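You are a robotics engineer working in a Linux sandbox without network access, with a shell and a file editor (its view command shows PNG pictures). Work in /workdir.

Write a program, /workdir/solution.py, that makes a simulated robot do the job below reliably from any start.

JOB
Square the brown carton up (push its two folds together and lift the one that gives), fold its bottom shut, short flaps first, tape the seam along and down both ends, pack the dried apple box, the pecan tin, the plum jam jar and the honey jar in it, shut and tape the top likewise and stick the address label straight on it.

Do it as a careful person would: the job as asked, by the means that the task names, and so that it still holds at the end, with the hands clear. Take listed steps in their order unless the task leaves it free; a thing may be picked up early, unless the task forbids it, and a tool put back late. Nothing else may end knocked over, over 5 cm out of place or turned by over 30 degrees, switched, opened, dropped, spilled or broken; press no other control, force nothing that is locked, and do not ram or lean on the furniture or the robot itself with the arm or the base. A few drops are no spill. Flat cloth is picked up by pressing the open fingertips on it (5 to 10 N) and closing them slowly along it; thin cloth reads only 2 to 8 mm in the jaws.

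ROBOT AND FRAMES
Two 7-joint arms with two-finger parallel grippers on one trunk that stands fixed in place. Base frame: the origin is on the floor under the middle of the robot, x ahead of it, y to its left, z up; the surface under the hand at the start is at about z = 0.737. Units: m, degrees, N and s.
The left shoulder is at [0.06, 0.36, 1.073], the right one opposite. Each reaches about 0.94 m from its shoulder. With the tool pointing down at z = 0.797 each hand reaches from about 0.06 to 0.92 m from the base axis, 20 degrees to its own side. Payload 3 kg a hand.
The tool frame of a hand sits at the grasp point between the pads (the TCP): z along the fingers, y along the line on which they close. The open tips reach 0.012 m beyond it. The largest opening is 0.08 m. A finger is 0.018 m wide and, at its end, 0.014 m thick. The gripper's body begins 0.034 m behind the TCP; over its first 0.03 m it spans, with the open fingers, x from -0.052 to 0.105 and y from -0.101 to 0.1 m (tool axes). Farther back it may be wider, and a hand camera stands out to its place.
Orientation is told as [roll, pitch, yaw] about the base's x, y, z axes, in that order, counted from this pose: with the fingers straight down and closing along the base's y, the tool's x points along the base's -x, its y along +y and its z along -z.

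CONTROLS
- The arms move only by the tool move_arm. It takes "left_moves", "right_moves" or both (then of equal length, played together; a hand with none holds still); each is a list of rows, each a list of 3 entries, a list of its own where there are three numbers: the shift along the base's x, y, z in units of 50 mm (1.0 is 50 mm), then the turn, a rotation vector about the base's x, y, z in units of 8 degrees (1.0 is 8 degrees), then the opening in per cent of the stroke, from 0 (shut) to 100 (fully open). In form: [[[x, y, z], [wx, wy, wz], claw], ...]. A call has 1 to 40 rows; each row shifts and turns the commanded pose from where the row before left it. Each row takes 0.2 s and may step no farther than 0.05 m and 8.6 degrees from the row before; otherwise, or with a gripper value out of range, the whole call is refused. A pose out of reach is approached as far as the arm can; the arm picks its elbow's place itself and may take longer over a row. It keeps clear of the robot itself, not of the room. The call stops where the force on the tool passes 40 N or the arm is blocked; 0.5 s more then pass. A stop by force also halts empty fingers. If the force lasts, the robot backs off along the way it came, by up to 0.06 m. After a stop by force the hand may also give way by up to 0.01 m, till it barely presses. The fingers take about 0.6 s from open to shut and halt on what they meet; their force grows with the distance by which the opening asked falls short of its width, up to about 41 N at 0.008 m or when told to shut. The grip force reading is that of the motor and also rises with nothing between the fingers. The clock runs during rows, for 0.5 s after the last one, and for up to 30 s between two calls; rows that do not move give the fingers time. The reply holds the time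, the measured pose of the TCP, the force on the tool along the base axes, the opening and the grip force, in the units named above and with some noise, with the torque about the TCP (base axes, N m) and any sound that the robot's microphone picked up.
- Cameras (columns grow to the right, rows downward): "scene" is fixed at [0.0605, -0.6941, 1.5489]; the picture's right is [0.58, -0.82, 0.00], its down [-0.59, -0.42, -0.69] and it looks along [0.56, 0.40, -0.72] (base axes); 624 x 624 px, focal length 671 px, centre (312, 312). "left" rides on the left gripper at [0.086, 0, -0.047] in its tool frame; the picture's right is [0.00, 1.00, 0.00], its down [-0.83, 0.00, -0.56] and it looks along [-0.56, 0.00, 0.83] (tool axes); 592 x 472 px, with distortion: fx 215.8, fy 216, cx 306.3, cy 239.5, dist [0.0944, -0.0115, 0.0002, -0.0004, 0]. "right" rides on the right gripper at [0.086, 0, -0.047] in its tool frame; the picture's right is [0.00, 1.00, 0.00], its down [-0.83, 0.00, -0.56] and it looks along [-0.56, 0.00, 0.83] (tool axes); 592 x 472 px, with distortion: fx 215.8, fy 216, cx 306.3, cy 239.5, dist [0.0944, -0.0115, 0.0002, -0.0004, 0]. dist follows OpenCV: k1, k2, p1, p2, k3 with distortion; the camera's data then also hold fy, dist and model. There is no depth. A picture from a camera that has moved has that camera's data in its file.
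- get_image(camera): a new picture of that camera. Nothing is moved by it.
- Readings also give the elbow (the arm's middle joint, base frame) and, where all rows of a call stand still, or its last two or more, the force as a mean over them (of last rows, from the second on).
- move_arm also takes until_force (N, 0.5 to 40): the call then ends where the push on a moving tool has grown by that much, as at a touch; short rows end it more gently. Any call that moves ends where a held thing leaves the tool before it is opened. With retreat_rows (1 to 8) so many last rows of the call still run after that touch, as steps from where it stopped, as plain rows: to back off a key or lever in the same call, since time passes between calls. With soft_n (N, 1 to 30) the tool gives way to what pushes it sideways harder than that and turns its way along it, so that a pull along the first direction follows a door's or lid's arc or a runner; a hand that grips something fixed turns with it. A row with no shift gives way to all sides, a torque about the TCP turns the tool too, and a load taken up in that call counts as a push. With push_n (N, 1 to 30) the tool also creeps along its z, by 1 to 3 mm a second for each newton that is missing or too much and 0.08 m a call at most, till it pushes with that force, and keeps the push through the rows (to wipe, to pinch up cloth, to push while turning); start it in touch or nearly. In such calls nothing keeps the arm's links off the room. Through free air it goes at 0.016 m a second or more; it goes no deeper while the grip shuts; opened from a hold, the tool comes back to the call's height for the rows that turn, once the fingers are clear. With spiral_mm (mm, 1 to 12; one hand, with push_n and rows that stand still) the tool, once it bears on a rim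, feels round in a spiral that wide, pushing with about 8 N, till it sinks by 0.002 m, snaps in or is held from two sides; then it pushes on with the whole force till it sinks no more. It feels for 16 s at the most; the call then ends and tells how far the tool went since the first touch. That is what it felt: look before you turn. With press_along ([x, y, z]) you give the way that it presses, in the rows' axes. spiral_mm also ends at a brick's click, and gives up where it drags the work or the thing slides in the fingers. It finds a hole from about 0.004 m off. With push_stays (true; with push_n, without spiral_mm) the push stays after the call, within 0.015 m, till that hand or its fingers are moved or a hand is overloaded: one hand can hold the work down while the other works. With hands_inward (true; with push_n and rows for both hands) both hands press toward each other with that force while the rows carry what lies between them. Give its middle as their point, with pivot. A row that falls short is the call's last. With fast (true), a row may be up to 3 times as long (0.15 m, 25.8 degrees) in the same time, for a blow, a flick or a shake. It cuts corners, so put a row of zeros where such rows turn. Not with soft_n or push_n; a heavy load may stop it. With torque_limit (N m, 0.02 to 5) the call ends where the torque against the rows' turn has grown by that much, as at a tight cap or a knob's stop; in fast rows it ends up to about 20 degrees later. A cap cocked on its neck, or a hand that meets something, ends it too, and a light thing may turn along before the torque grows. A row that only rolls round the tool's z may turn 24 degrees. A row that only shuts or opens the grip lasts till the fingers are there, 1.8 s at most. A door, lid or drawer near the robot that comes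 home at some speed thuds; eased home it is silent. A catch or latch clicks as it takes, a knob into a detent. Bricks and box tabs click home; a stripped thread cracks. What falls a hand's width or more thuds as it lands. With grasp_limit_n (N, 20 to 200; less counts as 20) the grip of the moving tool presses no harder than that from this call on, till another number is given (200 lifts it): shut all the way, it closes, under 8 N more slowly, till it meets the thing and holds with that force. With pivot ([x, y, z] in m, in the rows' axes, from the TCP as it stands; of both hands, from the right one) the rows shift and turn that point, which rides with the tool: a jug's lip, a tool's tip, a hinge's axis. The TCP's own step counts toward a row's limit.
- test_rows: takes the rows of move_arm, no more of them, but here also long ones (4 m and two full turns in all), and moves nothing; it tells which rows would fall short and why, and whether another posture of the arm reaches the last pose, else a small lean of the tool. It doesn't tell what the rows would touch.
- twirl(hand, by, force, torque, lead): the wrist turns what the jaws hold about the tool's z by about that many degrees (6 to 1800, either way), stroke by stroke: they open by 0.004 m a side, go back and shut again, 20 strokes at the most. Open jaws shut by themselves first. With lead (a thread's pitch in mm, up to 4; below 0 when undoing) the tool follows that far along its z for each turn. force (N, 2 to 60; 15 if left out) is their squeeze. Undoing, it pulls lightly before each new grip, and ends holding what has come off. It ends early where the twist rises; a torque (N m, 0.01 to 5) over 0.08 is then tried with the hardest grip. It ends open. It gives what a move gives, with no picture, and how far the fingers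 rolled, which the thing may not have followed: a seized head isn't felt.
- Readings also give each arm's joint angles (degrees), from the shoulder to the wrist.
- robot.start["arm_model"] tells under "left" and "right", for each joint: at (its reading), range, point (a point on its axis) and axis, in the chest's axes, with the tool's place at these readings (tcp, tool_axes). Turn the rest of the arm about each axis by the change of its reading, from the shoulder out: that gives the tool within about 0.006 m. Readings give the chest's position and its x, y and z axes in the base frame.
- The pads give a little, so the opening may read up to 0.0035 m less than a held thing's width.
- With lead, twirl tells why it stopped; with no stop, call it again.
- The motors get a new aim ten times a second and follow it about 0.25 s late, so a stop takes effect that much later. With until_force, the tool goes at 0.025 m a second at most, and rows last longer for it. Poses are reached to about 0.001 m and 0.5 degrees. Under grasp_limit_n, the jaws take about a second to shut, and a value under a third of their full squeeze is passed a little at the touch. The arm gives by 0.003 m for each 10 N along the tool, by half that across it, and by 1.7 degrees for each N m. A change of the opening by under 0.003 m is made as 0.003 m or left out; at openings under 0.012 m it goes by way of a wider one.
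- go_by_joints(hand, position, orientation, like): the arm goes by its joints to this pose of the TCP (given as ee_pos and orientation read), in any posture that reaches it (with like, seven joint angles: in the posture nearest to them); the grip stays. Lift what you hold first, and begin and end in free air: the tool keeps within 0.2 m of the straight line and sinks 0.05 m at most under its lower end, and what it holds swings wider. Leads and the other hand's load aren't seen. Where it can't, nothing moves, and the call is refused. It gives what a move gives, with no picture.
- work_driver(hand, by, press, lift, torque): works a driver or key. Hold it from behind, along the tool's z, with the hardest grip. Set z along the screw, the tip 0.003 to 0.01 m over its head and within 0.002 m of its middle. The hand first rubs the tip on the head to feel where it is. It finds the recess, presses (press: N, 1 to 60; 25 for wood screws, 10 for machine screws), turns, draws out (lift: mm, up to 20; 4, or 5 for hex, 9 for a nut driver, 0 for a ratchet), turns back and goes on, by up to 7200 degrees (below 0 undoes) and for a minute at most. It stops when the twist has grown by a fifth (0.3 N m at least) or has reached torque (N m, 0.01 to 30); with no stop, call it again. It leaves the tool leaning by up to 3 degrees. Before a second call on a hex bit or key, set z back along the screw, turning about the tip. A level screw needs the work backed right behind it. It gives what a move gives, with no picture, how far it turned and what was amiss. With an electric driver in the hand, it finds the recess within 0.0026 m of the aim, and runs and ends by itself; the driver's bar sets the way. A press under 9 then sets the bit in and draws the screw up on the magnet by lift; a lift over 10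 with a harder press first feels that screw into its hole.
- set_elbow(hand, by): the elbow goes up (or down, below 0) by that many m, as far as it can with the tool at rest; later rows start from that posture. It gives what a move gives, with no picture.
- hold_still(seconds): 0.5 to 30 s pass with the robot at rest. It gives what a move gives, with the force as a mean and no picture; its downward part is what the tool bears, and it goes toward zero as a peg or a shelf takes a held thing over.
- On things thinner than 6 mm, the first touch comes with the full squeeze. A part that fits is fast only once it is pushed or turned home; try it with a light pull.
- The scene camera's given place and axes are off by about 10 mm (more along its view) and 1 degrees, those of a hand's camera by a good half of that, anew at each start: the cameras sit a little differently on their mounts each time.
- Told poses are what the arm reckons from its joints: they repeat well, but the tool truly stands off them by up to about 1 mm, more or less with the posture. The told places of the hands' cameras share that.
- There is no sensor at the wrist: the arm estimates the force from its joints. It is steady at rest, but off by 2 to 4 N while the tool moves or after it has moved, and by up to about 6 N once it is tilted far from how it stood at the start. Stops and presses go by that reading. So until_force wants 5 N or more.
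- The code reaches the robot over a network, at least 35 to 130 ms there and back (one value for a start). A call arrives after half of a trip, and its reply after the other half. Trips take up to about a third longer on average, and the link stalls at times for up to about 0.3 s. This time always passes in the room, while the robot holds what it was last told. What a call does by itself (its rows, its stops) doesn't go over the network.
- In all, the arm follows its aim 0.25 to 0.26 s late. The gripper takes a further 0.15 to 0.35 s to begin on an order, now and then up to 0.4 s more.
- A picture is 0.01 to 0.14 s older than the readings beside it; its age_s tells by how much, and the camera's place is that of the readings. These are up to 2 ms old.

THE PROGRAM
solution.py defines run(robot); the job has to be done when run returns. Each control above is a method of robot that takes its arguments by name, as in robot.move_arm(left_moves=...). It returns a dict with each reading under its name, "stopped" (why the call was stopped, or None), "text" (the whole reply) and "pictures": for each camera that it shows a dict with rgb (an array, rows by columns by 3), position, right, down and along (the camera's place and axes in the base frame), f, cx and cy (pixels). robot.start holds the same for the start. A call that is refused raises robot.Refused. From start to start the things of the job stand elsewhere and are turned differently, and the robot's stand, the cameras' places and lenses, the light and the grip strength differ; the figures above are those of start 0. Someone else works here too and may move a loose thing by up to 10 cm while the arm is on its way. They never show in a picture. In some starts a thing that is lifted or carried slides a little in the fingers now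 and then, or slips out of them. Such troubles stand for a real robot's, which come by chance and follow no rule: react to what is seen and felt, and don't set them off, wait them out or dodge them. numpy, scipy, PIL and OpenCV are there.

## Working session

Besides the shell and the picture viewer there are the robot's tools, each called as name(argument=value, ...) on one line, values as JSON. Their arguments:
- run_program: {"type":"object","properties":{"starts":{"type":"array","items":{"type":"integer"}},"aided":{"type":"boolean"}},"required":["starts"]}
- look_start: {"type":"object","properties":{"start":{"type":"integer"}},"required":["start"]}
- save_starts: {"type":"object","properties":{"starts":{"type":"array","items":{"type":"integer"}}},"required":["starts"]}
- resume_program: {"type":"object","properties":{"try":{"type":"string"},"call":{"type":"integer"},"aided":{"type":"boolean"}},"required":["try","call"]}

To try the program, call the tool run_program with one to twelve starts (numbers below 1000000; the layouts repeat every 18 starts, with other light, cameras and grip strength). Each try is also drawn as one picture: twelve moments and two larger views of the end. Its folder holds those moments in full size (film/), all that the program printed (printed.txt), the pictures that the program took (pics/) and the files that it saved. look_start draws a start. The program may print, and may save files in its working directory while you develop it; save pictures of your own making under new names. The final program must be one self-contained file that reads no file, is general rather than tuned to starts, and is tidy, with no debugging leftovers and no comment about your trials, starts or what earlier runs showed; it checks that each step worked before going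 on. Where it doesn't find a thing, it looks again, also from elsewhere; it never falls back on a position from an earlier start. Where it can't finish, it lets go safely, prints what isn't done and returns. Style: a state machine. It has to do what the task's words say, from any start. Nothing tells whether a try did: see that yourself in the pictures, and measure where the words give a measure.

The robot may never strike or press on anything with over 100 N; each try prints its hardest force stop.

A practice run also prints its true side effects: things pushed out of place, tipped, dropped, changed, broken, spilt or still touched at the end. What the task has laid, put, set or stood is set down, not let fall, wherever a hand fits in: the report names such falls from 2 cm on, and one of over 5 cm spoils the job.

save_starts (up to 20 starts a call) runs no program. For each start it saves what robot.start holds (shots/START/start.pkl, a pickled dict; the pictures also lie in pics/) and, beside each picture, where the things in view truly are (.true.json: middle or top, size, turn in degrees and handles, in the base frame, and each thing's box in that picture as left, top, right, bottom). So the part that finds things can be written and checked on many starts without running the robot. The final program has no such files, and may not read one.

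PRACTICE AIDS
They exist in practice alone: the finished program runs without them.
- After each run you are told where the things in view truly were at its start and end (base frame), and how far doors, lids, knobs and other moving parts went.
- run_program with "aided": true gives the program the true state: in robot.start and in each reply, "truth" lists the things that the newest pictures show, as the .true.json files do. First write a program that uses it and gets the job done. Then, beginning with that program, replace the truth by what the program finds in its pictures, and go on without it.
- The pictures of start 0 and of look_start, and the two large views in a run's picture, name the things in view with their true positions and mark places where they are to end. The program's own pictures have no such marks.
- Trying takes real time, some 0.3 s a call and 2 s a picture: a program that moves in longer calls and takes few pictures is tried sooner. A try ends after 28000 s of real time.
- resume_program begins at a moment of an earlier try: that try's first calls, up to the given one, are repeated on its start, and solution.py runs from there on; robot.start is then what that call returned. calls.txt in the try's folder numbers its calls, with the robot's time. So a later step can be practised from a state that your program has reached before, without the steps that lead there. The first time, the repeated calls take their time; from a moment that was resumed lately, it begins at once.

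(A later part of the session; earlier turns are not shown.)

```bash
cd /workdir && cat src/h_worker.py
```

```text
# --------------------------------------------------------------------------- looking and handling

SURE = 0.62
OPEN, SHUT = (0, 0, 0, 0), (90, 90, 90, 90)
GRIP_FORCE = {APPLES: 20, PECANS: 30}
JAR_LEAN = {JAM: 15, HONEY: 5}


def bottom_up(right, left, short, shear=90):
    return resting(carton(shear, OPEN, (right, short, left, short)))


def claw_for(found):
    """The opening that lets the fingers down on both sides of one of the goods."""
    return (found.shape.size[1] + 0.013) / 0.0008


def is_tipped(name, found):
    return found.shape is not SHAPES[name][0]


def gun_grasp(found):
    return (vec(-0.094, 0.027, 0.027), GUN_GRASP[1]) if is_tipped(GUN, found) else GUN_GRASP


def upright(right, left, far, near):
    return resting(carton(90, SHUT, (right, far, left, near)))


class Worker:
    """The skills that the steps of the job share."""

    def __init__(self, robot):
        self.arms = Arms(robot)
        self.room = Room(USUAL_TABLE, None)
        self.held, self.packed, self.packing = {}, [], False
        self.reserved = np.zeros((0, 3))

    @property
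    def carton(self):
        return self.room.things[CARTON]

    def is_inside(self, point):
        """Whether the point lies in the carton while that stands open."""
        return self.packing and distance(self.carton.local(point), block(LENGTH, WIDTH, 1, z=-0.5)) < 0

    # ---- moving

    def body(self, hand, pose):
        """Points of the hand and of what it holds."""
        points = [hand_points(pose, self.arms.claw[hand])]
        if hand in self.held:
            _, found, grasp = self.held[hand]
            points.append(in_tool(solid_points(found.shape.bounds), grasp) @ pose[1].T + pose[0])
        return np.vstack(points)

    def route(self, hand, goal):
        """A way to the goal that rises as far as it must to pass over everything, and comes down slowly."""
        for height in np.arange(0, 0.46, 0.03):
            ends = [within_reach(hand, pose, self.room.table + height) for pose in (self.arms.pose(hand), goal)]
            path = blend(hand, *ends)
            points = np.vstack([self.body(hand, pose) for pose in path])
            if min(self.room.clearance(points, self.room.things), points[:, 2].min() - self.room.table) > 0.02:
                break
        descent = np.linspace(path[-1][0], goal[0], 2 + int(norm(goal[0] - path[-1][0]) / 0.016))
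        return path + [(place, goal[1]) for place in descent[1:]]

    def travel(self, goals, claw=None):
        """Take the hands to their goals together, or else one after the other."""
        if claw is not None:
            self.arms.claw.update({hand: claw for hand in goals if hand not in self.held})
        step = 0.03 if any(hand in self.held for hand in goals) else 0.04
        self.arms.raise_elbows(goals)
        try:
            self.arms.move({hand: self.route(hand, goal) for hand, goal in goals.items()}, step)
        except FellShort:
            for hand, goal in goals.items():
                if self.arms.twisted(hand, 90):
                    self.arms.move({hand: [within_reach(hand, self.arms.pose(hand), self.room.table + 0.38)]})
                    self.arms.by_joints(hand, HOME[hand], ELBOW_UP)
                self.arms.raise_elbows(goals)
                self.arms.move({hand: self.route(hand, goal)}, step)
        self.arms.raise_elbows(goals)

    def park(self, *hands):
        away = [hand for hand in hands if norm(self.arms.pose(hand)[0] - HOME[hand][0]) > 0.02]
        if away:
            self.travel({hand: HOME[hand] for hand in away})
        for hand in away:
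            if self.arms.twisted(hand, 20):
                self.arms.by_joints(hand, HOME[hand], ELBOW_UP)

    def make_way(self, *working):
        self.park(*(hand for hand in HANDS if hand not in working))

    def approach(self, claw=None, **goals):
        """Travel to poses that are given in the carton's frame."""
        self.travel({hand: self.carton(goal)[0] for hand, goal in goals.items()}, claw)

    def reach_across(self, pose):
        """Bring the left hand near a level pose at the carton, in the posture that keeps its wrist off the table."""
        pose = within_reach("left", backed(self.carton(pose)[0], 0.1), self.room.table + 0.25)
        self.park(*HANDS)
        with contextlib.suppress(Trouble):
            self.arms.by_joints("left", pose, [40, 25, 0, 110, 120, 55, float(90 * pose[1][2, 0] - 65)])

    def go(self, left=(), right=(), **options):
        """Move through poses that are given in the carton's frame."""
        paths = {hand: self.carton(*poses) for hand, poses in zip(HANDS, (left, right)) if poses}
        return self.arms.move(paths, **options)

    def both(self, pose_of, stages, **options):
        self.go(*([pose_of(hand, *stage) for stage in stages] for hand in HANDS), **options)

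    def lift(self, hand, height, **options):
        self.arms.move({hand: [raised(self.arms.pose(hand), height)]}, **options)

    # ---- looking

    def look(self, target, away, **angles):
        """Pictures of the target, by each named hand from its (yaw, tilt)."""
        self.make_way(*angles, *self.held)
        with contextlib.suppress(FellShort):
            self.travel({hand: viewpoint(hand, target, away, *angle) for hand, angle in angles.items()}, claw=100)
        return [self.arms.view(hand) for hand in angles]

    def overview(self):
        sights = zip(HANDS, (0.08, -0.42))
        self.travel({hand: viewpoint(hand, vec(0.64, y, self.room.table), 0.48, 0, 18) for hand, y in sights}, claw=100)
        return [self.arms.view(hand) for hand in HANDS]

    def match(self, name, views, near=None, within=0.12):
        """The best match of the thing in the views, anywhere on the table or near a place."""
        places = self.room.places(0.01)
        if near is not None:
            places = places[np.linalg.norm((places - near)[:, :2], axis=1) < within]
        for other in self.room.others(name, *GOODS[len(self.packed):], self.packing and CARTON):
            for part in self.room.things[other].blocks:
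                places = places[distance(places + Z * (self.room.table + 0.02), part) > -0.008]
        for view in views if self.packing else ():
            view.into(placed([block(LENGTH, WIDTH, 0, z=TOP_HINGE)], self.carton.pose, self.room.table))
        upright, *tipped = (shape.find(views, self.room.table, places) for shape in SHAPES[name])
        for found in tipped:
            found.trust *= 0.88
        return max([upright, *tipped], key=lambda found: found.trust)

    def locate(self, name, views=()):
        """Find the thing in the views, or else where it was, where it seems to be and all over the table."""
        def sight_of(found):
            hand = min(HANDS, key=lambda hand: norm(found.origin + 0.15 * Y - SHOULDER[hand]))
            return hand, *found.origin[:2], bearing(found.origin - SHOULDER[hand])

        sights = [("left", 0.6, 0.08, -35), ("right", 0.62, -0.5, 10), ("right", 0.68, -0.2, 70),
                  ("left", 0.72, 0.05, -80), ("right", 0.5, -0.25, -60), ("left", 0.5, 0.2, 30)]
        if name not in (*GOODS, LABEL):
            sights.insert(2, ("right", 0.6, -0.75, -35))
            sights.sort(key=lambda sight: sight[0] == "left")
        if self.packing:
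            sights.insert(0, ("right", *self.carton.pose - Z * 90))
        if name in self.room.things:
            sights.insert(0, sight_of(self.room.things[name]))
        likeliest = 0.4
        while True:
            found = self.match(name, views) if views else None
            if found and found.trust > SURE:
                self.room.things[name] = found
                return found
            if found and found.trust > likeliest:
                likeliest = found.trust + 0.05
                sights.insert(1, sight_of(found))
            if not sights:
                raise Trouble(f"the {name} is nowhere to be seen")
            hand, x, y, yaw = sights.pop(0)
            views = self.look(vec(x, y, self.room.table), 0.38, **{hand: (yaw, 10)})

    def confirm(self, name, hand):
        """Look at the thing from where the hand is; returns whether it is still where it was taken to be."""
        before, views = self.room.things[name], [self.arms.view(hand)]
        found = self.match(name, views, before.origin)
        self.room.things[name] = found if found.trust > SURE else self.locate(name)
        return found.trust > SURE and found.shape is before.shape and norm(found.origin - before.origin) < 0.012

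    def look_at_carton(self, height, yaw=55, tilt=33):
        angles = {hand: (-SIDE[hand] * yaw, tilt) for hand in HANDS if hand not in self.held}
        return self.look(self.carton.at(0, 0, height / 2), 0.42, **angles)

    def see_carton(self, model, guesses, slack, views=None):
        """Fit the carton's pose and a model's angles, from the guess that covers it best; returns the angles."""
        table, expected = self.room.table, self.carton.pose

        def fitted(pose, angles):
            return fit(views, lambda x: placed(model(*x[3:]), x, table), [*pose, *angles], [0.01, 0.01, 4, *slack],
                       "card", "table paper", (16, 8, 4, 3))

        def covered(pose, angles):
            solid = placed(model(*angles), pose, table)
            return sum((3 * view.mask("card dark orange") - 2 * view.valid)[view.cover(solid)].sum() for view in views)

        for sight in ((), (80, 38), (42, 48)):
            views = views or self.look_at_carton(corners_of(model(*guesses[0]))[:, 2].max(), *sight)
            fits = [fitted(expected, guesses[0])]
            if fits[0][1] < 0.6:
                poses = grid(span(expected[0], 0.15, 0.015), span(expected[1], 0.15, 0.015), span(expected[2], 42, 7))
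                for angles in guesses:
                    probes = [(solid_points(model(*angles))[::5] * 0.95, "card", 1)]
                    fits.append(fitted(search(views, probes, poses, table)[0], angles))
            pose = max(fits, key=lambda f: f[1])[0][:3]
            best, edges = fitted(pose, guesses[np.argmax([covered(pose, angles) for angles in guesses])])
            if edges > 0.45:
                self.note_carton(model(*best[3:]), best, edges)
                return best[3:]
            views = None
        raise Trouble("the carton does not look as it should")

    def note_carton(self, solid, pose, trust=1.0):
        low, high = corners_of(solid).min(0), corners_of(solid).max(0)
        shape = Shape(solid, [], [], "card", bounds=[slab(low, *np.diag(high - low))])
        self.room.things[CARTON] = Found(shape, pose, self.room.table, trust)

    # ---- picking and placing

    def fits(self, hand, pose, claw, name):
        """The room to spare for the hand in this pose, at the named thing."""
        spare = min(ease(hand, *pose), ease(hand, *backed(pose, 0.07)))
        if spare < 0:
            return spare - 0.1
        points, others = hand_points(pose, claw), self.room.others(name)
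        if self.is_inside(pose[0]):
            others.remove(CARTON)
            spare = min(spare, *(room_inside(self.carton.local(points - way * pose[1][:, 2])) for way in (0, 0.08)))
        return min(spare, points[:len(PALM), 2].min() - self.room.table, self.room.clearance(points, others))

    def grasps(self, name, found, hand, packing=False, room=0.003):
        """The grasps, in the thing's frame, that this hand has room for; the best come first."""
        top, is_round = found.shape.size[2], len(found.shape.turns) == 1
        if name in JAR_LEAN:
            heights = [top - (0.011 if is_round else 0.02)]
            slants = [(lean, 0) for lean in ([JAR_LEAN[name]] if packing else (0, 7, 15, -15, -30, -45))]
        else:
            heights = [top - 0.008, top - 0.004]
            slants = [(0, 0.006)] if packing else [*itertools.product((0, 12, -12), span(0, 0.02, 0.01)), (-28, 0.018)]
        rated = []
        for height, turn, (lean, offset) in itertools.product(heights, range(0, 360, 10 if is_round else 180), slants):
            grasp = box_grasp(height, turn, lean, offset)
            pose, = found(grasp)
            spare = self.fits(hand, pose, claw_for(found), name)
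            fuss = abs(lean) + 300 * (abs(offset) + height) + abs(wrist_angle(hand, *pose)) / 20
            if spare > room:
                rated.append((fuss / 5000 - min(spare, 0.015), grasp))
        return [grasp for _, grasp in sorted(rated, key=lambda r: r[0])]

    def take(self, name, hand, choose):
        """Pick the thing up with the grasp that choose gives for it; on the table, look again just before."""
        inside = self.is_inside(self.room.things[name].origin)
        for _ in range(1 if inside else 5):
            found = self.room.things[name]
            self.make_way(hand)
            self.travel({hand: backed(found(choose(found))[0], 0.08)}, claw=100)
            if not (inside or self.confirm(name, hand)):
                continue
            found = self.room.things[name]
            grasp, claw = choose(found), 60 if name == GUN else claw_for(found)
            pose, = found(grasp)
            self.travel({hand: backed(pose, 0.06)}, claw)
            if not self.arms.move({hand: [pose]}, 0.01, until_force=12):
                self.arms.grip(hand, 0, grasp_limit_n=GRIP_FORCE.get(name, 200))
                if abs(self.arms.opening(hand) - (0.022 if name == GUN else found.shape.size[1])) < 0.005:
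                    self.held[hand] = name, self.room.things.pop(name), grasp
                    self.arms.move({hand: [backed(pose, 0.03)]}, 0.01)
                    return grasp
                self.arms.grip(hand, claw, grasp_limit_n=200)
            self.arms.move({hand: [backed(pose, 0.08)]}, 0.02)
        raise Trouble(f"the fingers do not get round the {name}")

    def release(self, hand, claw=88):
        self.arms.grip(hand, claw, grasp_limit_n=200)
        return self.held.pop(hand)

    def put(self, hand, pose):
        """Set what the hand holds down on the table at pose (x, y, yaw)."""
        name, found, grasp = self.held[hand]
        there = Found(found.shape, pose, self.room.table, found.trust)
        goal, = there(grasp)
        self.travel({hand: backed(goal, 0.03)})
        self.arms.move({hand: [goal]}, 0.005, until_force=14)
        self.release(hand, 60 if name == GUN else 88)
        self.room.things[name] = there
        self.arms.move({hand: [backed(goal, 0.07)]})

    def free_place(self, name, found, hand, grasp, for_packing):
        """Where the thing could be set down out of the way, if asked so that the right hand can pack it."""
        room, corners = self.room, solid_points(found.shape.bounds)
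        places = room.places(0.02, 0.06)
        places = places[reach(hand, places + Z * (room.table + 0.1), DOWN) > -0.05]
        poses = (places[:, None] + grid([0], [0], found.yaw + vec(0, 45, -45, 90, -90))).reshape(-1, 3)
        points = np.array([placed([corners], pose, room.table)[0] for pose in poses])
        gaps = room.clearance(points, room.others(name))
        left, right = (np.linalg.norm((poses - SHOULDER[h])[:, :2], axis=1) > 0.76 for h in HANDS)
        cost = np.linalg.norm((poses - found.pose) * (1, 1, 0.0004), axis=1) + 0.6 * left + 0.3 * right
        for gap, kept in ((0.04, 0.025), (0.02, 0.025), (0.012, 0.012)):
            for pose in poses[np.argsort(cost)][gaps[np.argsort(cost)] > gap]:
                there = Found(found.shape, pose, room.table, found.trust)
                if (distance(self.reserved, there.blocks[0]).min(initial=1) > kept
                        and self.fits(hand, there(grasp)[0], 88, name) > kept / 3
                        and (not for_packing or self.grasps(name, there, "right", packing=True, room=0.01))):
                    return pose
        return None

    def shift_good(self, name, for_packing=False):
        """Move one of the goods to a free place; returns whether a hand could."""
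        def carry(hand, room):
            def choose(found):
                for grasp in self.grasps(name, found, hand, room=room)[:3]:
                    if self.free_place(name, found, hand, grasp, for_packing) is not None:
                        return grasp
                raise Trouble(f"there is no room to move the {name}")

            try:
                choose(self.room.things[name])
            except Trouble:
                return False
            room -= 0.003
            grasp = self.take(name, hand, choose)
            self.put(hand, self.free_place(name, self.held[hand][1], hand, grasp, for_packing))
            return True

        if self.is_inside(self.room.things[name].origin):
            return carry("right", -0.002)
        return (any(carry(hand, 0.003) for hand in HANDS) or name not in JAR_LEAN and self.pull_out(name)
                or any(carry(hand, -0.003) for hand in HANDS))

    def pull_out(self, name):
        """Slide a box by its top to where the fingers can get round it; returns whether a hand could."""
        found, room = self.room.things[name], self.room
        holds = [(hand, box_grasp(found.shape.size[2] + TIP + 0.002, turn, lean, offset)) for hand in HANDS
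                 for turn in (90, 270, 60, 120, 240, 300) for lean in (0, 12, -12) for offset in (0, 0.01, -0.01)]
        hand, hold = max(holds, key=lambda way: min(0.012, self.fits(way[0], found(way[1])[0], 30, name)))
        for far, way in itertools.product((0.05, 0.08, 0.11, 0.14), range(0, 360, 15)):
            path = [Found(found.shape, pose, room.table, 1) for pose in
                    np.linspace(found.pose, found.pose + far * heading(way), 5)[1:]]
            if (distance(path[-1].origin, room.top) < -0.06
                    and all(room.clearance(solid_points(f.blocks), room.others(name)) > 0
                            and self.fits(hand, f(hold)[0], 30, name) > 0.002 for f in path)
                    and self.grasps(name, path[-1], hand, room=0.008)):
                self.make_way(hand)
                self.slide(hand, found, hold, path[-1].pose, 8, 30)
                room.things[name] = path[-1]
                return True
        return False

    def slide(self, hand, found, grasp, goal, force, claw):
        """Press the pads on the thing and slide it over the table to goal (x, y, yaw)."""
        self.travel({hand: raised(found(grasp)[0], 0.04)}, claw)
        self.arms.move({hand: found(grasp)}, 0.015)
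        self.arms.press(hand, force)
        way = [Frame(pose, self.room.table)(grasp)[0] for pose in np.linspace(found.pose, goal, 9)[1:]]
        self.arms.aim[hand] = found(grasp)[0]
        self.arms.move({hand: way}, 0.008, touching=True, push_n=force, press_along=[0, 0, -1])
        self.lift(hand, 0.06)
```

```bash
cd /workdir && sed -n 1,330p src/i_job.py
```

```text
# --------------------------------------------------------------------------- the job

class Job(Worker):
    """A state machine: each state does one step, checks it and names the state that follows."""

    STEPS = {
        "survey": "find the things",
        "lay_out": "make room for the carton",
        "square": "square the carton up",
        "stand": "stand it bottom up",
        "fold_bottom_short": "fold the bottom's short flaps",
        "turn": "turn it for taping",
        "fold_bottom_long": "fold the bottom's long flaps",
        "tape_bottom": "tape the bottom",
        "flip": "turn it upright",
        "splay": "open it for packing",
        "pack": "pack the goods",
        "check_packed": "see that they are all in",
        "fold_top_short": "fold the top's short flaps",
        "fold_top_long": "fold the top's long flaps",
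        "tape_top": "tape the top",
        "label": "lay the label on",
        "press_label": "press the label down",
    }
    MOST_VISITS = {"lay_out": 14, "square": 12, "tape_bottom": 8, "pack": 20, "check_packed": 10, "tape_top": 8}

    def __init__(self, robot):
        super().__init__(robot)
        self.squaring, self.closing = squaring_sweep(), closing_sweep()
        self.spot = self.squared = self.gun_place = None
        self.shear, self.bends = 2, 0
        self.visits = dict.fromkeys(self.STEPS, 0)

    def run(self, state="survey"):
        while state != "done":
            self.visits[state] += 1
            try:
                if self.visits[state] > self.MOST_VISITS.get(state, 5):
                    return self.give_up(state)
                if self.held:
                    raise Trouble("a hand is not free")
                state = getattr(self, state)()
            except (Trouble, ValueError) as trouble:
                print(f"Trying to {self.STEPS[state]}: {trouble}")
                self.recover()
        self.park(*HANDS)
        print("The carton is packed, taped and labelled.")

    def recover(self):
        """Back both hands off, put down what they still hold and take them out of the way."""
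        for action, hand in itertools.product((self.back_off, self.clear_away), HANDS):
            try:
                action(hand)
            except Trouble as trouble:
                print(f"Backing off: {trouble}")

    def back_off(self, hand):
        place, axes = self.arms.pose(hand)
        if hand not in self.held and self.arms.claw[hand] == 0:
            self.arms.grip(hand, 40, grasp_limit_n=200)
        if place[2] < self.room.table + 0.25:
            self.arms.move({hand: [(place - 0.03 * axes[:, 2] + 0.01 * Z, axes)]}, 0.015)

    def clear_away(self, hand):
        if hand in self.held:
            self.arms.grip(hand, 0)
            if self.arms.opening(hand) > 0.015:
                self.put(hand, self.held[hand][1].pose)
            else:
                name, found, _ = self.release(hand)
                below = [*self.arms.pose(hand)[0][:2], found.yaw]
                self.room.things[name] = Found(found.shape, below, self.room.table, 0)
        self.park(hand)

    def give_up(self, state):
        self.recover()
        left = list(self.STEPS)[list(self.STEPS).index(state):]
        print("Not done: " + "; ".join(self.STEPS[step] for step in left))

    # ---- getting ready

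    def survey(self):
        """Find the flat carton, calibrate the cameras on it, feel the table's height and map the things."""
        views = self.overview()
        probes = [(np.vstack([frame(0.37, 0.235, 0.01, 3), frame(0.2, 0.1, 0.01, 2)]), "card", 0.5),
                  (frame(0.45, 0.315, 0, 3), "not card", 0.5)]
        poses = grid(span(0.62, 0.26, 0.02), span(-0.25, 0.4, 0.02), span(-90, 48, 6))
        flat = lying_carton(2)
        pose, _ = fit(views, lambda x: placed(flat, x, USUAL_TABLE), search(views, probes, poses, USUAL_TABLE)[0],
                      (0.02, 0.02, 5), "card", reaches=(14, 8))
        middle = vec(min(pose[0], 0.62), pose[1], USUAL_TABLE)
        for angles in ((75, 25), (0, 38), (-75, 25)):
            views += self.look(middle, 0.43, right=angles)
        for aside, angles in ((0.05, (-100, 30)), (0.03, (-50, 40)), (0.15, (10, 25))):
            views += self.look(middle + Y * aside, 0.46, left=angles)
        self.map_room(views, pose, 0.01)
        self.feel_table()
        self.map_room(views, self.carton.pose, 0.0001)
        return "lay_out"

    def map_room(self, views, pose, table_slack):
        flat, left, right = lying_carton(2), *self.arms.cameras.values()

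        def model(x):
            left.mount, right.mount = x[4:10], x[10:]
            return placed(flat, x, x[3])

        slack = [0.02, 0.02, 5, table_slack] + [0.005, 0.005, 0.01, 0.7, 0.7, 0.7] * 2
        best, edges = fit(views, model, [*pose, self.room.table, *np.zeros(12)], slack, "card", reaches=(12, 6, 3, 3))
        model(best)
        if edges < 0.5:
            raise Trouble("the flat carton is not in view")
        self.room = Room(best[3], table_outline(views, best[3]))
        self.note_carton(flat, best)
        self.locate(LEAFLET, views[2:6])
        self.gun_place = self.locate(GUN, views[1:5])
        for name in (LABEL, *GOODS):
            self.locate(name, [views[0], views[5], views[7]])

    def feel_table(self):
        room = self.room
        places = room.places(0.02, 0.05) + Z * (room.table + TIP)
        places = places[np.argsort(np.linalg.norm(places - self.carton.origin, axis=1))]
        pose = next(((place, DOWN) for place in places if self.fits("right", (place, DOWN), 0, None) > 0.02), None)
        if pose is None:
            raise Trouble("there is no free place on the table")
        self.park("left")
        self.travel({"right": raised(pose, 0.03)}, claw=0)
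        self.arms.move({"right": [raised(pose, 0.01)]}, 0.01)
        if not self.arms.move({"right": [raised(pose, -0.015)]}, 0.0015, until_force=8):
            raise Trouble("the table is not where it seemed to be")
        self.arms.press("right", 10)
        room.table = self.arms.pose("right")[0][2] - TIP
        self.lift("right", 0.08)

    def best_spot(self, sweep, spots, cost):
        spare, in_way = self.room.margins(sweep, spots)
        return spots[np.argmax(20 * np.minimum(spare, 0.022) - 0.03 * in_way - cost)]

    def cut_off(self, name):
        """Whether the carton on the work spot would keep both hands from a thing that one can take now."""
        carton, found = self.carton, self.room.things[name]
        self.note_carton(upright(-52, 0, 0, 0), self.spot)
        later = any(self.grasps(name, found, hand) for hand in HANDS)
        self.room.things[CARTON] = carton
        return not later and any(self.grasps(name, found, hand, room=-0.003) for hand in HANDS)

    def make_room(self, *uses):
        """Move the goods out of the room that sweeps need at their spots, and from where they would be cut off."""
        room = self.room
        uses += (hand_points(GUN_GRASP), [room.things[GUN].pose]),
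        self.reserved = np.vstack([placed([points], spot, room.table)[0] for points, spots in uses for spot in spots])
        for _ in range(6):
            middle = np.mean([room.things[name].origin for name in (LABEL, *GOODS) if name in room.things], 0)
            views = self.look(middle, 0.42, left=(-30, 12))
            gaps = {name: distance(self.reserved, self.locate(name, views).blocks[0]).min() for name in GOODS}
            if not any([self.shift_good(name) for name in reversed(GOODS) if gaps[name] < 0.006 or self.cut_off(name)]):
                break
        if min(gaps.values()) < 0:
            raise Trouble("the goods cannot be moved out of the way")

    def lay_out(self):
        """Choose where to work, clear that room and slide the flat carton there."""
        self.see_carton(lambda: lying_carton(2), [()], ())
        here = self.carton.pose
        spots = grid(span(0.58, 0.14, 0.01), span(-0.22, 0.22, 0.01), span(5, 25, 2.5))
        self.spot = self.best_spot(self.closing, spots, 0.002 * np.abs(spots[:, 2] - 5))
        spots = grid(span(here[0], 0.14, 0.02), span(here[1], 0.16, 0.02), span(here[2], 35, 5))
        good_enough = self.room.margins(self.squaring, here[None])[0][0] > 0.012 - 0.003 * self.visits["lay_out"]
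        there = here if good_enough else self.best_spot(
            self.squaring, spots, np.linalg.norm((spots - here) * (1, 1, 0.004), axis=1))
        self.squared = Frame(there, 0).moved(SQUARED_AT).pose
        self.make_room((solid_points(lying_carton(2)), np.linspace(here, there, 5)[1:]), (self.squaring.points, [there]),
                       (solid_points([block(0.25, 0.18, 0)]), np.linspace(self.squared, self.spot, 9)),
                       (self.closing.points, [self.spot]))
        if norm(there - here) == 0:
            return "square"
        self.park("left")
        self.slide("right", self.carton, (vec(-0.015, 0, 0.027), tool(-Z, -Y)), there, 12, 100)
        self.note_carton(lying_carton(2), there)
        return "lay_out"

    # ---- squaring

    def square(self):
        """Open the flat tube, then bend it past square, so that it springs back to square."""
        self.shear, = self.see_carton(lying_carton, [(shear,) for shear in (self.shear, 2, 20, 45, 70, 90)], [6])
        if self.shear > 88.5 - self.bends:
            return "stand"
        if self.shear < 6 and norm((self.carton.moved(SQUARED_AT).pose - self.squared)[:2]) > 0.025:
            return "lay_out"
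        flat = self.carton.moved(WIDTH / 2 * (1 - cos(self.shear)))
        if self.shear < 70:
            shift = np.clip(flat.local(self.squared)[0] - SQUARED_AT + SQUARE_SHIFT, 0.01, SQUARE_SHIFT)
            self.open_tube(flat, shift)
            self.bend_tube(flat, shift, stopped=True)
        else:
            shift = 0.007
            self.park("left")
            self.travel({"right": raised(flat(fold_lift(self.shear - 3, 0, 35, shift))[0], 0.03)}, claw=50)
            self.arms.move({"right": flat(fold_lift(self.shear, 0, 35, shift))}, 0.01)
            self.bend_tube(flat, shift, stopped=False)
        self.shear = 90
        return "square"

    def bend_tube(self, flat, shift, stopped):
        """Lead the upper right fold over to the left, pressing the tube on the table.

        Where the left hand stops the tube from sliding, it moves up the wall to stay there until past square.
        """
        def lead(shear, gap=0.002):
            paths = {"right": flat(raised(fold_lift(shear, 0.001, 35, shift), -depth))}
            if stopped and shear < 115:
                paths["left"] = flat(fold_stop(46, shift - gap, shear, 0.06))
            arms.move(paths, 0.01, touching=True)

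        arms = self.arms
        depth = arms.press("right", 22 if stopped else 16)
        if stopped:
            arms.move({"left": flat(*(fold_stop(lean, shift - 0.011, self.shear, rise)
                                      for lean, rise in ((23, 0), (25, 0.025), (46, 0.06))))}, 0.01)
            depth -= 0.0015
            lead(85)
            depth += arms.press("right", 15)
        lead(95)
        depth += arms.press("right", 17) - 0.001
        with contextlib.suppress(FellShort):
            lead(112, 0.04)
        self.note_carton(lying_carton(90), flat.moved(SQUARED_AT + shift - SQUARE_SHIFT).pose)
        self.park("left")
        arms.move({"right": flat(raised(fold_lift(125, 0.001, 35, shift), -0.026))}, 0.01)
        arms.press("right", 12)
        self.bends += 1
        arms.wait(6)
        arms.move({"right": flat(*(fold_lift(shear, -0.003, 35, shift) for shear in range(125, 74, -10)))}, 0.012,
                  touching=True)
        self.lift("right", 0.05)

    def open_tube(self, flat, shift):
        """Push the two folds together and lift the one that gives."""
        def fold(*stages, step):
            self.arms.move({"right": flat(*(fold_lift(*stage) for stage in stages))}, step)

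        def stop(share):
            return fold_stop(np.interp(self.shear, (30, 40, 60, 77), (3, 5, 16, 23)), share * shift, self.shear)

        first = fold_lift(2, -0.015, 15)
        if self.shear > 6:
            first = fold_lift(self.shear, 0, np.clip(self.shear - 10, 15, 35), 0.02)
        goals = dict(zip(HANDS, flat(stop(0), first)))
        self.travel({hand: raised(goal, 0.06) for hand, goal in goals.items()}, claw=50)
        self.arms.move({hand: [goal] for hand, goal in goals.items()}, 0.02)
        if self.shear <= 6:
            fold((2, 0.011, 15), step=0.003)
            fold((6, 0.013, 15), (10, 0.015, 15), step=0.005)
        elif self.shear < 30:
            fold((self.shear, 0.007, 15), step=0.005)
        if self.shear < 20:
            fold((20, 0.005, 15), step=0.01)
        rise = 0
        for shear, share in ((30, 0), (40, 0.375), (50, 0.75), (60, 1), (69, 1), (77, 1)):
            self.shear = max(shear, self.shear)
            poses = flat(stop(share), raised(fold_lift(self.shear, 0.001, min(35, self.shear - 8), share * shift), rise))
            self.arms.move({hand: [pose] for hand, pose in zip(HANDS, poses)}, 0.01)
            rise += max(0, self.arms.force("right")[2] - 16) / 4000

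    def turn_in_clamp(self, clamp_pose, angle, lift, claw):
        """Clamp the carton between both hands, lift it, turn it about their line and set it down."""
        squeeze = {"push_n": 10, "hands_inward": True, "touching": True}
        self.reach_across(clamp_pose("left", 0))
        self.approach(claw=claw, **{hand: raised(clamp_pose(hand, 0, 0, 0.035), 0.06) for hand in HANDS})
        self.both(clamp_pose, [(0, 0.04, 0.012), (0, 0, 0.012)], step=0.02)
        self.arms.raise_elbows(HANDS)
        self.both(clamp_pose, [(0,)], step=0.004)
        self.both(clamp_pose, [(0,)] * 8, **squeeze)
        turns = np.linspace(0, angle, angle // 8 + 2)
        with contextlib.suppress(FellShort):
            self.both(clamp_pose, [(0, 0.006), *((turned, lift) for turned in turns), (angle, 0.008)], step=0.025, **squeeze)
        self.both(clamp_pose, [(angle, 0.001)], step=0.003, **squeeze)
        self.both(clamp_pose, [(angle, 0.001, 0.02)], step=0.01)
        self.both(clamp_pose, [(angle, 0.05, 0.02), (angle, 0.07, 0.04)])

    def stand(self):
        def tube(standing, shear):
            return bottom_up(0, 0, 0, shear) if standing > 0.5 else lying_carton(shear)

        expected = int(self.carton.shape.size[2] > 0.2)
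        if self.see_carton(tube, [(expected, 90), (1 - expected, 90)], (0.01, 3))[0] > 0.5:
            return "fold_bottom_short"
        self.turn_in_clamp(stand_clamp, 90, 0.014, 35)
        self.note_carton(bottom_up(0, 0, 0), self.carton.pose)
        return "stand"

    # ---- the bottom

    def fold_bottom_short(self):
        """Fold both short flaps well past level and hold them, so that they stay down."""
        self.see_carton(bottom_up, [(0, 0, 0, 90), (0, 0, 70, 90)], (2, 2, 2, 3))
        self.approach(claw=100, **{hand: short_pair(hand, -10, 0.12) for hand in HANDS})
        self.both(short_pair, [(-12, 0.06)], step=0.02)
        self.both(short_pair, [(angle, 0.05) for angle in range(10, 116, 15)], step=0.015)
        self.both(short_pair, [(130, 0.045), (145, 0.042)], step=0.01)
        self.arms.wait(15)
        self.both(short_pair, [(125, 0.045), (100, 0.05), (70, 0.05), (10, 0.125)], step=0.02)
        return "turn"

    def turn(self):
        """Take a long flap and swing the carton to the work spot, with its seam pointing ahead."""
        if self.see_carton(bottom_up, [(0, 0, 87, 90), (0, 0, 0, 90)], (2, 2, 2, 3))[2] < 70:
            return "fold_bottom_short"
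        if norm((self.carton.pose - self.spot) * (1, 1, 0.002)) < 0.004 * self.visits["turn"]:
            return "fold_bottom_long"
        frames = [Frame(pose, self.room.table) for pose in np.linspace(self.carton.pose, self.spot, 20)]
        pinch = max((flap_pinch(-1, BOTTOM_HINGE, camera) for camera in (X, -X)),
                    key=lambda pose: min(ease("right", *f(pose)[0]) for f in frames))
        self.park("left")
        self.approach(right=raised(pinch, 0.05), claw=40)
        self.go(right=[pinch], step=0.02)
        self.arms.grip("right", 0, grasp_limit_n=200)
        self.arms.move({"right": [f(pinch)[0] for f in frames]}, 0.02)
        self.arms.grip("right", 40)
        self.lift("right", 0.06)
        self.note_carton(bottom_up(0, 0, 87), self.spot)
        return "turn"

    def push_long_flaps(self, hinge, stages):
        self.both(long_push, [(hinge, *stage) for stage in stages], step=0.015)

    def fold_bottom_long(self):
```

```bash
cd /workdir && sed -n 330,741p src/i_job.py
```

```text
    def fold_bottom_long(self):
        if self.visits["fold_bottom_long"] > 1:
            self.see_carton(bottom_up, [(0, 0, 87), (53, 53, 87)], (6, 6, 2))
        self.approach(claw=100, **{hand: long_push(hand, BOTTOM_HINGE, -25, 0.12) for hand in HANDS})
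        for angle in (-10, 10, 20, 30, 40):
            self.push_long_flaps(BOTTOM_HINGE, [(angle, 0.07)])
        self.push_long_flaps(BOTTOM_HINGE, [(50, 0.055), (65, 0.04), (80, 0.04), (90, 0.04)])
        self.set_long_flaps(BOTTOM_HINGE, 0.04)
        return "tape_bottom"

    def set_long_flaps(self, hinge, radius):
        """Hold the long flaps shut for a while, so that they spring back less."""
        self.push_long_flaps(hinge, [(94, radius)])
        self.arms.wait(10)
        self.push_long_flaps(hinge, [(80, radius), (60, radius), (40, radius), (0, 0.08), (-25, 0.12)])

    def tape_bottom(self):
        return self.tape(BOTTOM_HINGE + BOARD / 2, lambda right, left: bottom_up(right, left, 88),
                         "fold_bottom_long", "tape_bottom", "flip")

    # ---- taping

    def tape(self, top, model, before, again, after):
        """Tape a seam unless it is taped, and lay the gun back as it lay; returns the state that follows."""
        flaps = min(self.see_carton(model, [(53, 53), (90, 90), (0, 0)], (6, 6)))
        taped, lost = self.visits[again] > 1 and self.tape_is_on(top), not self.room.things[GUN].trust
        if flaps < 35 and not taped:
            return before
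        gun, place = self.locate(GUN), self.gun_place
        if gun.shape is STANDING_GUN:
            self.lay_gun_over(gun)
            return again
        astray = norm((gun.pose - place.pose)[:2]) + abs(wrap(gun.yaw - place.yaw)) / 600 > 0.025
        if taped and not (lost or astray or is_tipped(GUN, gun)):
            return after
        self.take(GUN, "right", gun_grasp)
        _, taken, _ = self.held["right"]
        moved_by_others = norm(taken.origin - gun.origin) > 0.03 and not (lost or astray)
        if moved_by_others:
            self.gun_place = taken
        if is_tipped(GUN, taken):
            self.turn_gun_over()
        elif not taped:
            self.approach(right=gun_pose(0.155, top + 0.1, 97))
            grasp = self.see_held_gun()
            try:
                self.lay_tape(top, grasp)
            finally:
                self.withdraw_gun(top)
            self.note_carton(model(90, 90), self.carton.pose)
        self.park("left")
        self.put("right", self.gun_place.pose)
        return again

    def lay_gun_over(self, gun):
        """Take the standing gun by the top of its roll and tip it onto its side plate."""
        path = gun(*((Y * 0.026 + rot(X, -tip) @ vec(0, -0.026, 0.102), rot(X, -tip) @ DOWN) for tip in range(0, 51, 10)))
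        self.make_way("right")
        self.travel({"right": raised(path[0], 0.04)}, claw=100)
        self.arms.move({"right": path[:1]}, 0.01)
        self.arms.grip("right", 0, grasp_limit_n=20)
        self.arms.move({"right": path}, 0.01)
        self.arms.grip("right", 100, grasp_limit_n=200)
        self.arms.move({"right": [backed(path[-1], 0.06)]}, 0.005)
        gun.trust = 0

    def turn_gun_over(self):
        """Hold the gun nose down; the left hand takes the handle's end, turns it round and hands it back."""
        def level(place):
            return place, tool(heading(bearing(place - SHOULDER["right"]) + 55), Z)

        def hand_over(giver, taker, pose):
            arms.move({taker: [pose]}, 0.008)
            arms.grip(taker, 0)
            if abs(arms.opening(taker) - 0.022) > 0.005:
                raise Trouble(f"the {taker} hand has missed the tape gun's handle")
            arms.grip(giver, 70)
            arms.move({giver: [backed(arms.pose(giver), 0.05 if giver == "left" else 0.11)]}, 0.02)

        arms, room = self.arms, self.room
        places = [place for place in room.places(0.02, 0.09) + Z * (room.table + 0.38)
                  if min(ease("right", *level(place)), reach("left", place + 0.14 * Z, DOWN)) > 0.02]
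        place, axes = level(max(places, key=lambda p: room.clearance(p[None] - 0.3 * Z, room.things)))
        before, after = ((place + 0.086 * Z, tool(-Z, side * axes[:, 2])) for side in (1, -1))
        self.travel({"right": (place, axes)})
        self.travel({"left": raised(before, 0.05)}, claw=70)
        hand_over("right", "left", before)
        arms.move({"left": blend("left", before, after)})
        hand_over("left", "right", (place - 0.006 * Z, axes))
        self.held["right"] = GUN, self.gun_place, GUN_GRASP

    def see_held_gun(self):
        """The grasp as the left camera shows it: the gun may have slid or pivoted between the pads."""
        place, axes = self.arms.pose("right")
        _, found, _ = self.held["right"]

        def grasp(x):
            return GUN_GRASP[0] + vec(x[0], 0, x[1]), rot(Y, x[2]) @ GUN_GRASP[1]

        views = [self.look(place - 0.13 * axes[:, 0], 0.3, left=(self.carton.yaw - yaw, 70))[0] for yaw in (90, 50)]
        best, edges = fit(views, lambda x: [in_tool(part, grasp(x)) @ axes.T + place for part in found.shape.solid],
                          np.zeros(3), (0.01, 0.003, 2), "orange red", "not orange red", (20, 10, 5, 3))
        log('   held gun', best * (1000, 1000, 1), '%.2f' % edges, 'true', held_truth(place, axes))  #DEV
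        self.held["right"] = GUN, found, grasp(best)
        if edges < 0.25 or norm(best / (0.02, 0.01, 6)) > 1:
            raise Trouble("the tape gun has slid in the fingers")
        return self.held["right"][2]

    def lay_tape(self, top, grasp):
        """Up the far end, along the seam and down the near end, then tilt the gun to cut."""
        arms, carton, end = self.arms, self.carton, HALF_LENGTH

        def roll(stages, step):
            self.go(right=[rolling(x, top + z, facing, slope, grasp) for x, z, facing, slope in stages],
                    step=step, touching=True)
            log('      roller', self.roller() * 1000 - Z * top * 1000, rotvec(arms.pose("right")[1] @ arms.aim["right"][1].T) * 10)  #DEV
            if arms.opening("right") > 0.026:
                raise Trouble("the tape gun has caught on the carton")

        def hold(pose_of, force):
            self.approach(left=pose_of(top, 0.07), claw=100)
            self.go(left=[pose_of(top, 0)], step=0.01)
            arms.press("left", force)

        def meet_wall(expected, z, facing, slope):
            """Close in on an end until the wrist gives; returns where its wall is."""
            free = arms.pose("right")[1]
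            for x in expected + cos(facing) * np.arange(0.009, -0.012, -0.0025):
                roll([(x, z, facing, slope)], 0.004)
                if abs(rotvec(arms.pose("right")[1] @ free.T) @ carton.axes[:, 1]) > 0.55:
                    return self.roller()[0] - cos(facing) * (ROLLER_RADIUS + 0.0012)
            raise Trouble("the roller did not meet the carton's end")

        hold(seam_hold, 25)
        self.go(right=[gun_pose(0.147, top + z, 97, grasp) for z in (0.02, -0.046)], step=0.02)
        roll([(end + 0.018, -0.046, 0, 97)], 0.004)
        far = meet_wall(end, -0.046, 0, 97)
        near = far - 2 * end + 0.002
        roll([(far, 0, 0, 97)], 0.01)
        roll([(far, 0, 20, 88), (far, 0.001, 50, 78), (far, 0.003, 70, 75), (far - 0.005, 0.005, 90, 75)], 0.012)
        if not self.go(right=[gun_pose(far - 0.005, top, 75, grasp)], step=0.001, until_force=7):
            raise Trouble("the roller did not meet the flaps")
        higher = self.roller()[2] + 0.001 - ROLLER_RADIUS - top
        log('   far %.1f higher %.1f' % (far * 1000, higher * 1000))  #DEV
        grasp[0][0] -= 0.7 * higher
        roll([(0.11, 0, 90, 75), (0.08, 0, 90, 85), (0.05, 0, 90, 95), (0.02, 0, 90, 100)], 0.008)
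        self.go(left=[seam_hold(top, 0.035)], step=0.02)
        self.go(left=[(vec(-0.05, 0.15, top + 0.07), seam_hold(top, 0)[1])])
        hold(edge_hold, 20)
        roll([(x, 0, 90, slope) for x, slope in np.linspace((0.02, 100), (-0.1, 40), 11)], 0.025)
        roll([(near + 0.004, 0, 90, 40), (near - 0.005, 0.005, 120, 40), (near - 0.011, 0.002, 150, 38),
              (near - 0.013, -0.012, 180, 35)], 0.008)
        near = meet_wall(near, -0.012, 180, 35)
        log('   near %.1f' % (near * 1000))  #DEV
        roll([(near, -0.043, 180, 33)], 0.008)
        arms.heard = ""
        for slope in range(39, 58, 3):
            roll([(near, -0.043, 180, slope)], 0.02)
            if "snap" in arms.heard:
                break

    def roller(self):
        """Where the held gun's roller is, in the carton's frame."""
        place, axes = self.arms.pose("right")
        return self.carton.local(place + axes @ in_tool(ROLLER, self.held["right"][2]))

    def withdraw_gun(self, top):
        """Take the gun off the carton, and only then the hand that holds the carton down."""
        (x, _, z), grasp = self.roller(), self.held["right"][2]
        clear = np.clip(np.sign(x), -0.155, 0.148) if z < top + 0.005 else x
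        place, axes = self.arms.pose("right")
        self.arms.move({"right": [(place + self.carton.axes @ vec(np.clip(clear - x, -0.012, 0.02), 0, 0.004), axes)]}, 0.015)
        slopes = (55, 80) if x < 0 else (97, 97)
        self.go(right=[gun_pose(clear, max(z, top + rise), slope, grasp) for rise, slope in zip((0.02, 0.07), slopes)],
                step=0.015)
        self.lift("left", 0.08)

    def tape_is_on(self, top):
        """Whether tape stands out from the card on both flaps all along the seam, and down both ends."""
        carton, ends = self.carton, (-HALF_LENGTH, HALF_LENGTH)
        views = [self.look(carton.at(x, 0, top), 0.22, right=(carton.yaw + yaw, 35))[0] for x, yaw in zip(ends, (0, 170))]

        def contrast(view, points):
            beside = points + np.sign(points) * Y * 0.045
            hue = hues(cv2.blur(view.rgb, (3, 3)))
            on, off = (view.lookup(hue, view.project(carton.origin + p @ carton.axes.T)) for p in (points, beside))
            return np.linalg.norm(on - off, axis=1)

        seam = np.maximum(*(contrast(view, grid(span(0, 0.1, 0.02), (-0.011, 0.011), [top])) for view in views))
        tabs = [contrast(view, grid([x], (-0.008, 0.008), top - vec(0.022, 0.028, 0.034))) for view, x in zip(views, ends)]
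        log('   tape', np.sort(seam)[:4] * 100, [np.sort(t)[[0, 3]] * 100 for t in tabs])  #DEV
        return min(np.percentile(part, 15) for part in (seam, *tabs)) > 0.13

    def flip(self):
        """Turn the carton over, unless its dark inside shows already."""
        views = self.look_at_carton(BOTTOM_HINGE)
        self.see_carton(lambda: bottom_up(90, 90, 90), [()], (), views)
        top, = placed([grid(span(0, 0.1, 0.02), span(0, 0.06, 0.02), [BOTTOM_HINGE])], self.carton.pose, self.room.table)
        log('   dark', [view.lookup(view.mask("dark"), view.project(top)).mean() for view in views])  #DEV
        if np.mean([view.lookup(view.mask("dark"), view.project(top)) for view in views]) > 0.3:
            return "splay"
        self.make_room((self.closing.points, [self.carton.pose]))
        self.see_carton(lambda: bottom_up(90, 90, 90), [()], ())
        self.turn_in_clamp(flip_clamp, 180, 0.05, 60)
        self.note_carton(upright(*OPEN), self.carton.moved(FLIP_SHIFT).pose)
        return "flip"

    # ---- packing

    def see_top_flaps(self):
        """The angles of the top's right, left, far and near flap."""
        guesses = [(right, left, far, near) for far, near in ((0, 0), (0, 78), (78, 78)) for right, left in ((-52, 0), (0, 0))]
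        return self.see_carton(upright, guesses + [(-52, 53, 85, 85), (53, 53, 85, 85)], (8, 4, 4, 4))

    def splay(self):
        """Bend the right flap out of the hand's way while the left hand steadies the carton."""
        self.see_top_flaps()
        self.approach(left=flap_brace(0, 0.05), claw=40)
        self.go(left=[flap_brace(0)], step=0.02)
        self.arms.grip("left", 0, grasp_limit_n=200)
        self.go(left=[flap_brace(4)])
        self.approach(right=splay_push(7, 0.125, 12), claw=100)
        self.go(right=[splay_push(14, 0.06, 12), splay_push(0, 0.06, 12), splay_push(-15, 0.06, 12)], step=0.02)
        self.go(right=[splay_push(angle, 0.06) for angle in (-30, -45, -60, -75, -85)], step=0.02)
        self.arms.wait(6)
        self.go(right=[splay_push(angle, 0.06) for angle in (-60, -40, -25)] + [splay_push(-25, 0.14)], step=0.02)
        self.go(left=[flap_brace(0)])
        self.arms.grip("left", 40)
        self.go(left=[flap_brace(0, 0.06)])
        self.packing, self.reserved = True, self.reserved[:0]
        self.note_carton(upright(-52, 0, 0, 0), self.carton.pose)
        return "pack" if self.see_top_flaps()[0] < -35 else "splay"

    def pack(self):
        """Pack the next of the goods. One that has slipped into the carton is taken out again if it can be."""
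        name = GOODS[len(self.packed)]

        def choose(found):
            for grasp in self.grasps(name, found, "right", packing=True, room=0):
                return grasp
            raise Trouble(f"the right hand cannot take the {name} where it is")

        found = self.locate(name)
        if self.is_inside(found.origin) or not self.grasps(name, found, "right", packing=True):
            if self.shift_good(name, for_packing=True):
                return "pack"
            if self.is_inside(found.origin):
                return self.count_packed(name)
            raise Trouble(f"no hand can take the {name}")
        self.see_top_flaps()
        grasp = self.take(name, "right", choose)
        if name in JAR_LEAN:
            self.pack_jar(1 if name == JAM else -1, JAR_LEAN[name], grasp[0][2])
        else:
            self.pack_box(-1 if name == APPLES else 1, grasp[0][2])
        return "check_packed"

    def check_packed(self):
        name = GOODS[len(self.packed)]
        for along, away in ((0, 0.3), (0.06, 0.36), (-0.06, 0.36)):
            views = self.look(self.carton.at(along, 0, 0), away, right=(self.carton.yaw - 90, 5))
            found = self.match(name, views, self.carton.origin)
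            if found.trust > 0.45 and self.is_inside(found.origin):
                self.room.things[name] = found
                return self.count_packed(name)
        return "pack"

    def count_packed(self, name):
        self.packed.append(name)
        self.packing = len(self.packed) < len(GOODS)
        return "pack" if self.packing else "fold_top_short"

    def lower_gently(self, pose):
        if self.go(right=[pose], step=0.005, until_force=15):
            self.go(right=[raised(pose, 0.2)], step=0.02)
            raise Trouble("something lies in the way in the carton")

    def pack_box(self, end, height):
        """Set the box down as near its end of the carton as the hand gets, then push it the rest."""
        along, lean, push_lean = (0.019, 0, 8) if end > 0 else (0.026, 12, 0)
        floor = height + 0.013
        self.approach(right=box_slot(end, along - 0.016, 0.245, lean))
        self.go(right=[box_slot(end, along - 0.016, floor + 0.05, lean)], step=0.016)
        self.lower_gently(box_slot(end, along - 0.016, floor + 0.012, lean))
        self.go(right=[box_slot(end, along, floor + z, lean) for z in (0.005, 0)], step=0.015)
        self.release("right", 85)
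        behind = by_tips(*box_slot(end, along + TIP * sin(lean) - 0.045, 0.024, push_lean))
        self.go(right=[box_slot(end, along - 0.008, floor + 0.032, lean)], step=0.015)
        self.go(right=[raised(behind, height + 0.003)], claw=0)
        self.arms.grip("right", 0)
        self.go(right=[behind, box_slot(end, 0.008, 0.036, push_lean / 3)], step=0.008)
        for claw in (50, 100):
            self.arms.grip("right", claw)
        self.go(right=[box_slot(end, 0.013, 0.036)])
        self.go(right=[box_slot(end, 0, 0.045), box_slot(end, 0, 0.23)], claw=90)

    def pack_jar(self, side, lean, height):
        self.approach(right=jar_slot(side, lean, 0.265))
        self.go(right=[jar_slot(side, lean, height + 0.065)], step=0.016)
        self.lower_gently(jar_slot(side, lean, height + 0.015))
        self.go(right=[jar_slot(side, lean, height + 0.005)], step=0.005)
        self.release("right", 85)
        self.go(right=[jar_slot(side, lean, 0.24)])

    # ---- the top

    def fold_top_short(self):
        for end in (-1, 1):
            self.see_top_flaps()
            self.park("left")
            self.approach(right=raised(short_push(end, -10, 0.085, 45), 0.06), claw=40)
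            self.go(right=[short_push(end, -10, 0.085, 45)], step=0.03)
            for stage in ((10, 0.085, 45), (25, 0.085, 42), (40, 0.085, 40), (60, 0.07, 28), (75, 0.06, 10)):
                with contextlib.suppress(FellShort):
                    self.go(right=[short_push(end, *stage)], step=0.012)
            for stage in ((90, 0.05), (110, 0.04), (128, 0.04)):
                self.go(right=[short_push(end, *stage)], step=0.012)
            self.arms.wait(6)
            self.go(right=[short_push(end, *stage) for stage in ((100, 0.04), (80, 0.04), (50, 0.06), (20, 0.14))],
                    step=0.02)
        return "fold_top_long"

    def fold_top_long(self):
        """The right hand holds the short flaps down until the left flap lies over them, then folds its own."""
        def push(hand, *stages):
            self.go(**{hand: [long_push(hand, TOP_HINGE, *stage) for stage in stages]}, step=0.012)

        if min(self.see_top_flaps()[2:]) < 55:
            return "fold_top_short"
        ready = long_push("left", TOP_HINGE, -25, 0.08, 88)
        self.reach_across(ready)
        self.approach(left=ready, claw=100)
        self.approach(right=short_hold(0.11), claw=100)
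        self.go(right=[short_hold(0.04)])
        self.go(right=[short_hold(-0.004)], step=0.01)
        for angle, radius in ((0, 0.078), (15, 0.078), (30, 0.076), (42, 0.07)):
            push("left", (angle, radius, 88))
        place, axes = short_hold(0)
        self.go(right=[(place + vec(0, -0.01, 0.03), axes), (place + vec(0, -0.15, 0.13), axes)])
        push("left", (60, 0.062, 75), (80, 0.055, 60), (90, 0.052))
        self.arms.press("left", 20)
        self.approach(right=raised(long_push("right", TOP_HINGE, -75, 0.105, 75), 0.06))
        push("right", (-75, 0.105, 75), (-65, 0.075, 75))
        for pair in ((-45, -30), (-15, 0), (15, 30), (45, 60), (75, 90)):
            push("right", *((a, min(0.072, 0.09 - a * 0.00045), min(75, 110 - a * 0.6)) for a in pair))
        self.set_long_flaps(TOP_HINGE, 0.05)
        self.note_carton(upright(53, 53, 80, 80), self.carton.pose)
        return "tape_top"

    def tape_top(self):
        return self.tape(TOP_HINGE + BOARD / 2, lambda right, left: upright(right, left, 85, 85),
                         "fold_top_long", "tape_top", "label")

    # ---- the label

    def label(self):
        feeder = self.room.things[LABEL]
        hand, camera = max(itertools.product(HANDS, (Y, -Y)), key=lambda way: min(
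            self.fits(way[0], feeder(label_pinch(-0.04, 0.01, way[1]))[0], 50, LABEL),
            ease(way[0], *feeder(label_pinch(0, 0.03, way[1]))[0]),
            ease(way[0], *self.carton(label_lay(-0.02, 0.1, 50, way[1]))[0]), 0.03))
        views = [self.look(feeder.at(-0.02, 0, FEEDER_HEIGHT), 0.24, **{hand: (feeder.yaw + yaw, 30)})[0]
                 for yaw in (35, -35)]
        feeder = self.locate(LABEL, views)

        def pinch(*stages, **options):
            self.arms.move({hand: feeder(*(label_pinch(*stage, camera) for stage in stages))}, **options)

        self.travel({hand: feeder(label_pinch(-0.04, 0.08, camera))[0]}, claw=50)
        pinch((-0.03, 0.01))
        pinch((0, 0.01), step=0.01)
        pinch((0.003, 0.017), claw=0, step=0.001, grasp_limit_n=20)
        self.arms.wait(0.5)
        pinch((0, 0.04), (-0.03, 0.07), step=0.01)
        pinch((-0.08, 0.16), step=0.02)
        self.arms.move({hand: blend(hand, self.arms.pose(hand), self.carton(label_lay(-0.014, 0.13, 55, camera))[0])}, 0.03)
        self.go(**{hand: [label_lay(0.061 - np.sqrt(0.109 ** 2 - height ** 2), height, lean, camera)
                          for height, lean in ((0.09, 53), (0.07, 50), (0.05, 46), (0.035, 44))]}, step=0.01)
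        place, axes = label_lay(-0.046, 0.026, 42, camera)
        self.go(**{hand: [(place, axes)]}, step=0.004)
        up = axes[:, 1] * np.sign(axes[2, 1])
        self.go(**{hand: [(place + up * 0.006, axes)]}, claw=15, step=0.002, grasp_limit_n=200)
        self.go(**{hand: [(place + up * 0.02, axes)]}, claw=50, step=0.005)
        self.go(**{hand: [(place + up * 0.02 - X * 0.035, axes)]}, step=0.004)
        self.go(**{hand: [(place + up * 0.02 + vec(-0.055, 0, 0.05), axes)]}, step=0.01)
        self.see_laid_label()
        return "press_label"

    def see_laid_label(self):
        middle = self.carton.at(0, 0.04, TOP_HINGE + BOARD / 2)
        places = grid(span(middle[0], 0.08, 0.01), span(middle[1], 0.08, 0.01), [0])
        for yaw in (0, 70, -70):
            found = LAID_LABEL.find(self.look(middle, 0.24, right=(self.carton.yaw + yaw, 15)), middle[2], places)
            log('   label', self.carton.local(found.origin) * 1000, '%.1f trust %.2f' % (found.yaw - self.carton.yaw, found.trust), true_pose(LABEL) is not None and (found.pose - true_pose(LABEL)) * (1000, 1000, 1))  #DEV
            if found.trust > SURE:
                return found
        raise Trouble("the label is not on the carton")

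    def press_label(self):
        label = self.see_laid_label()
        for along in (0, 0.023, 0.046, -0.023, -0.046):
            pose, = label((vec(along, 0, TIP + 0.003), DOWN))
            self.travel({"right": raised(pose, 0.022)}, claw=35)
            self.arms.move({"right": [pose]}, 0.012)
            self.arms.press("right", 10)
            self.lift("right", 0.03)
        self.see_laid_label()
        return "done"


def run(robot):
    Job(robot).run()
```

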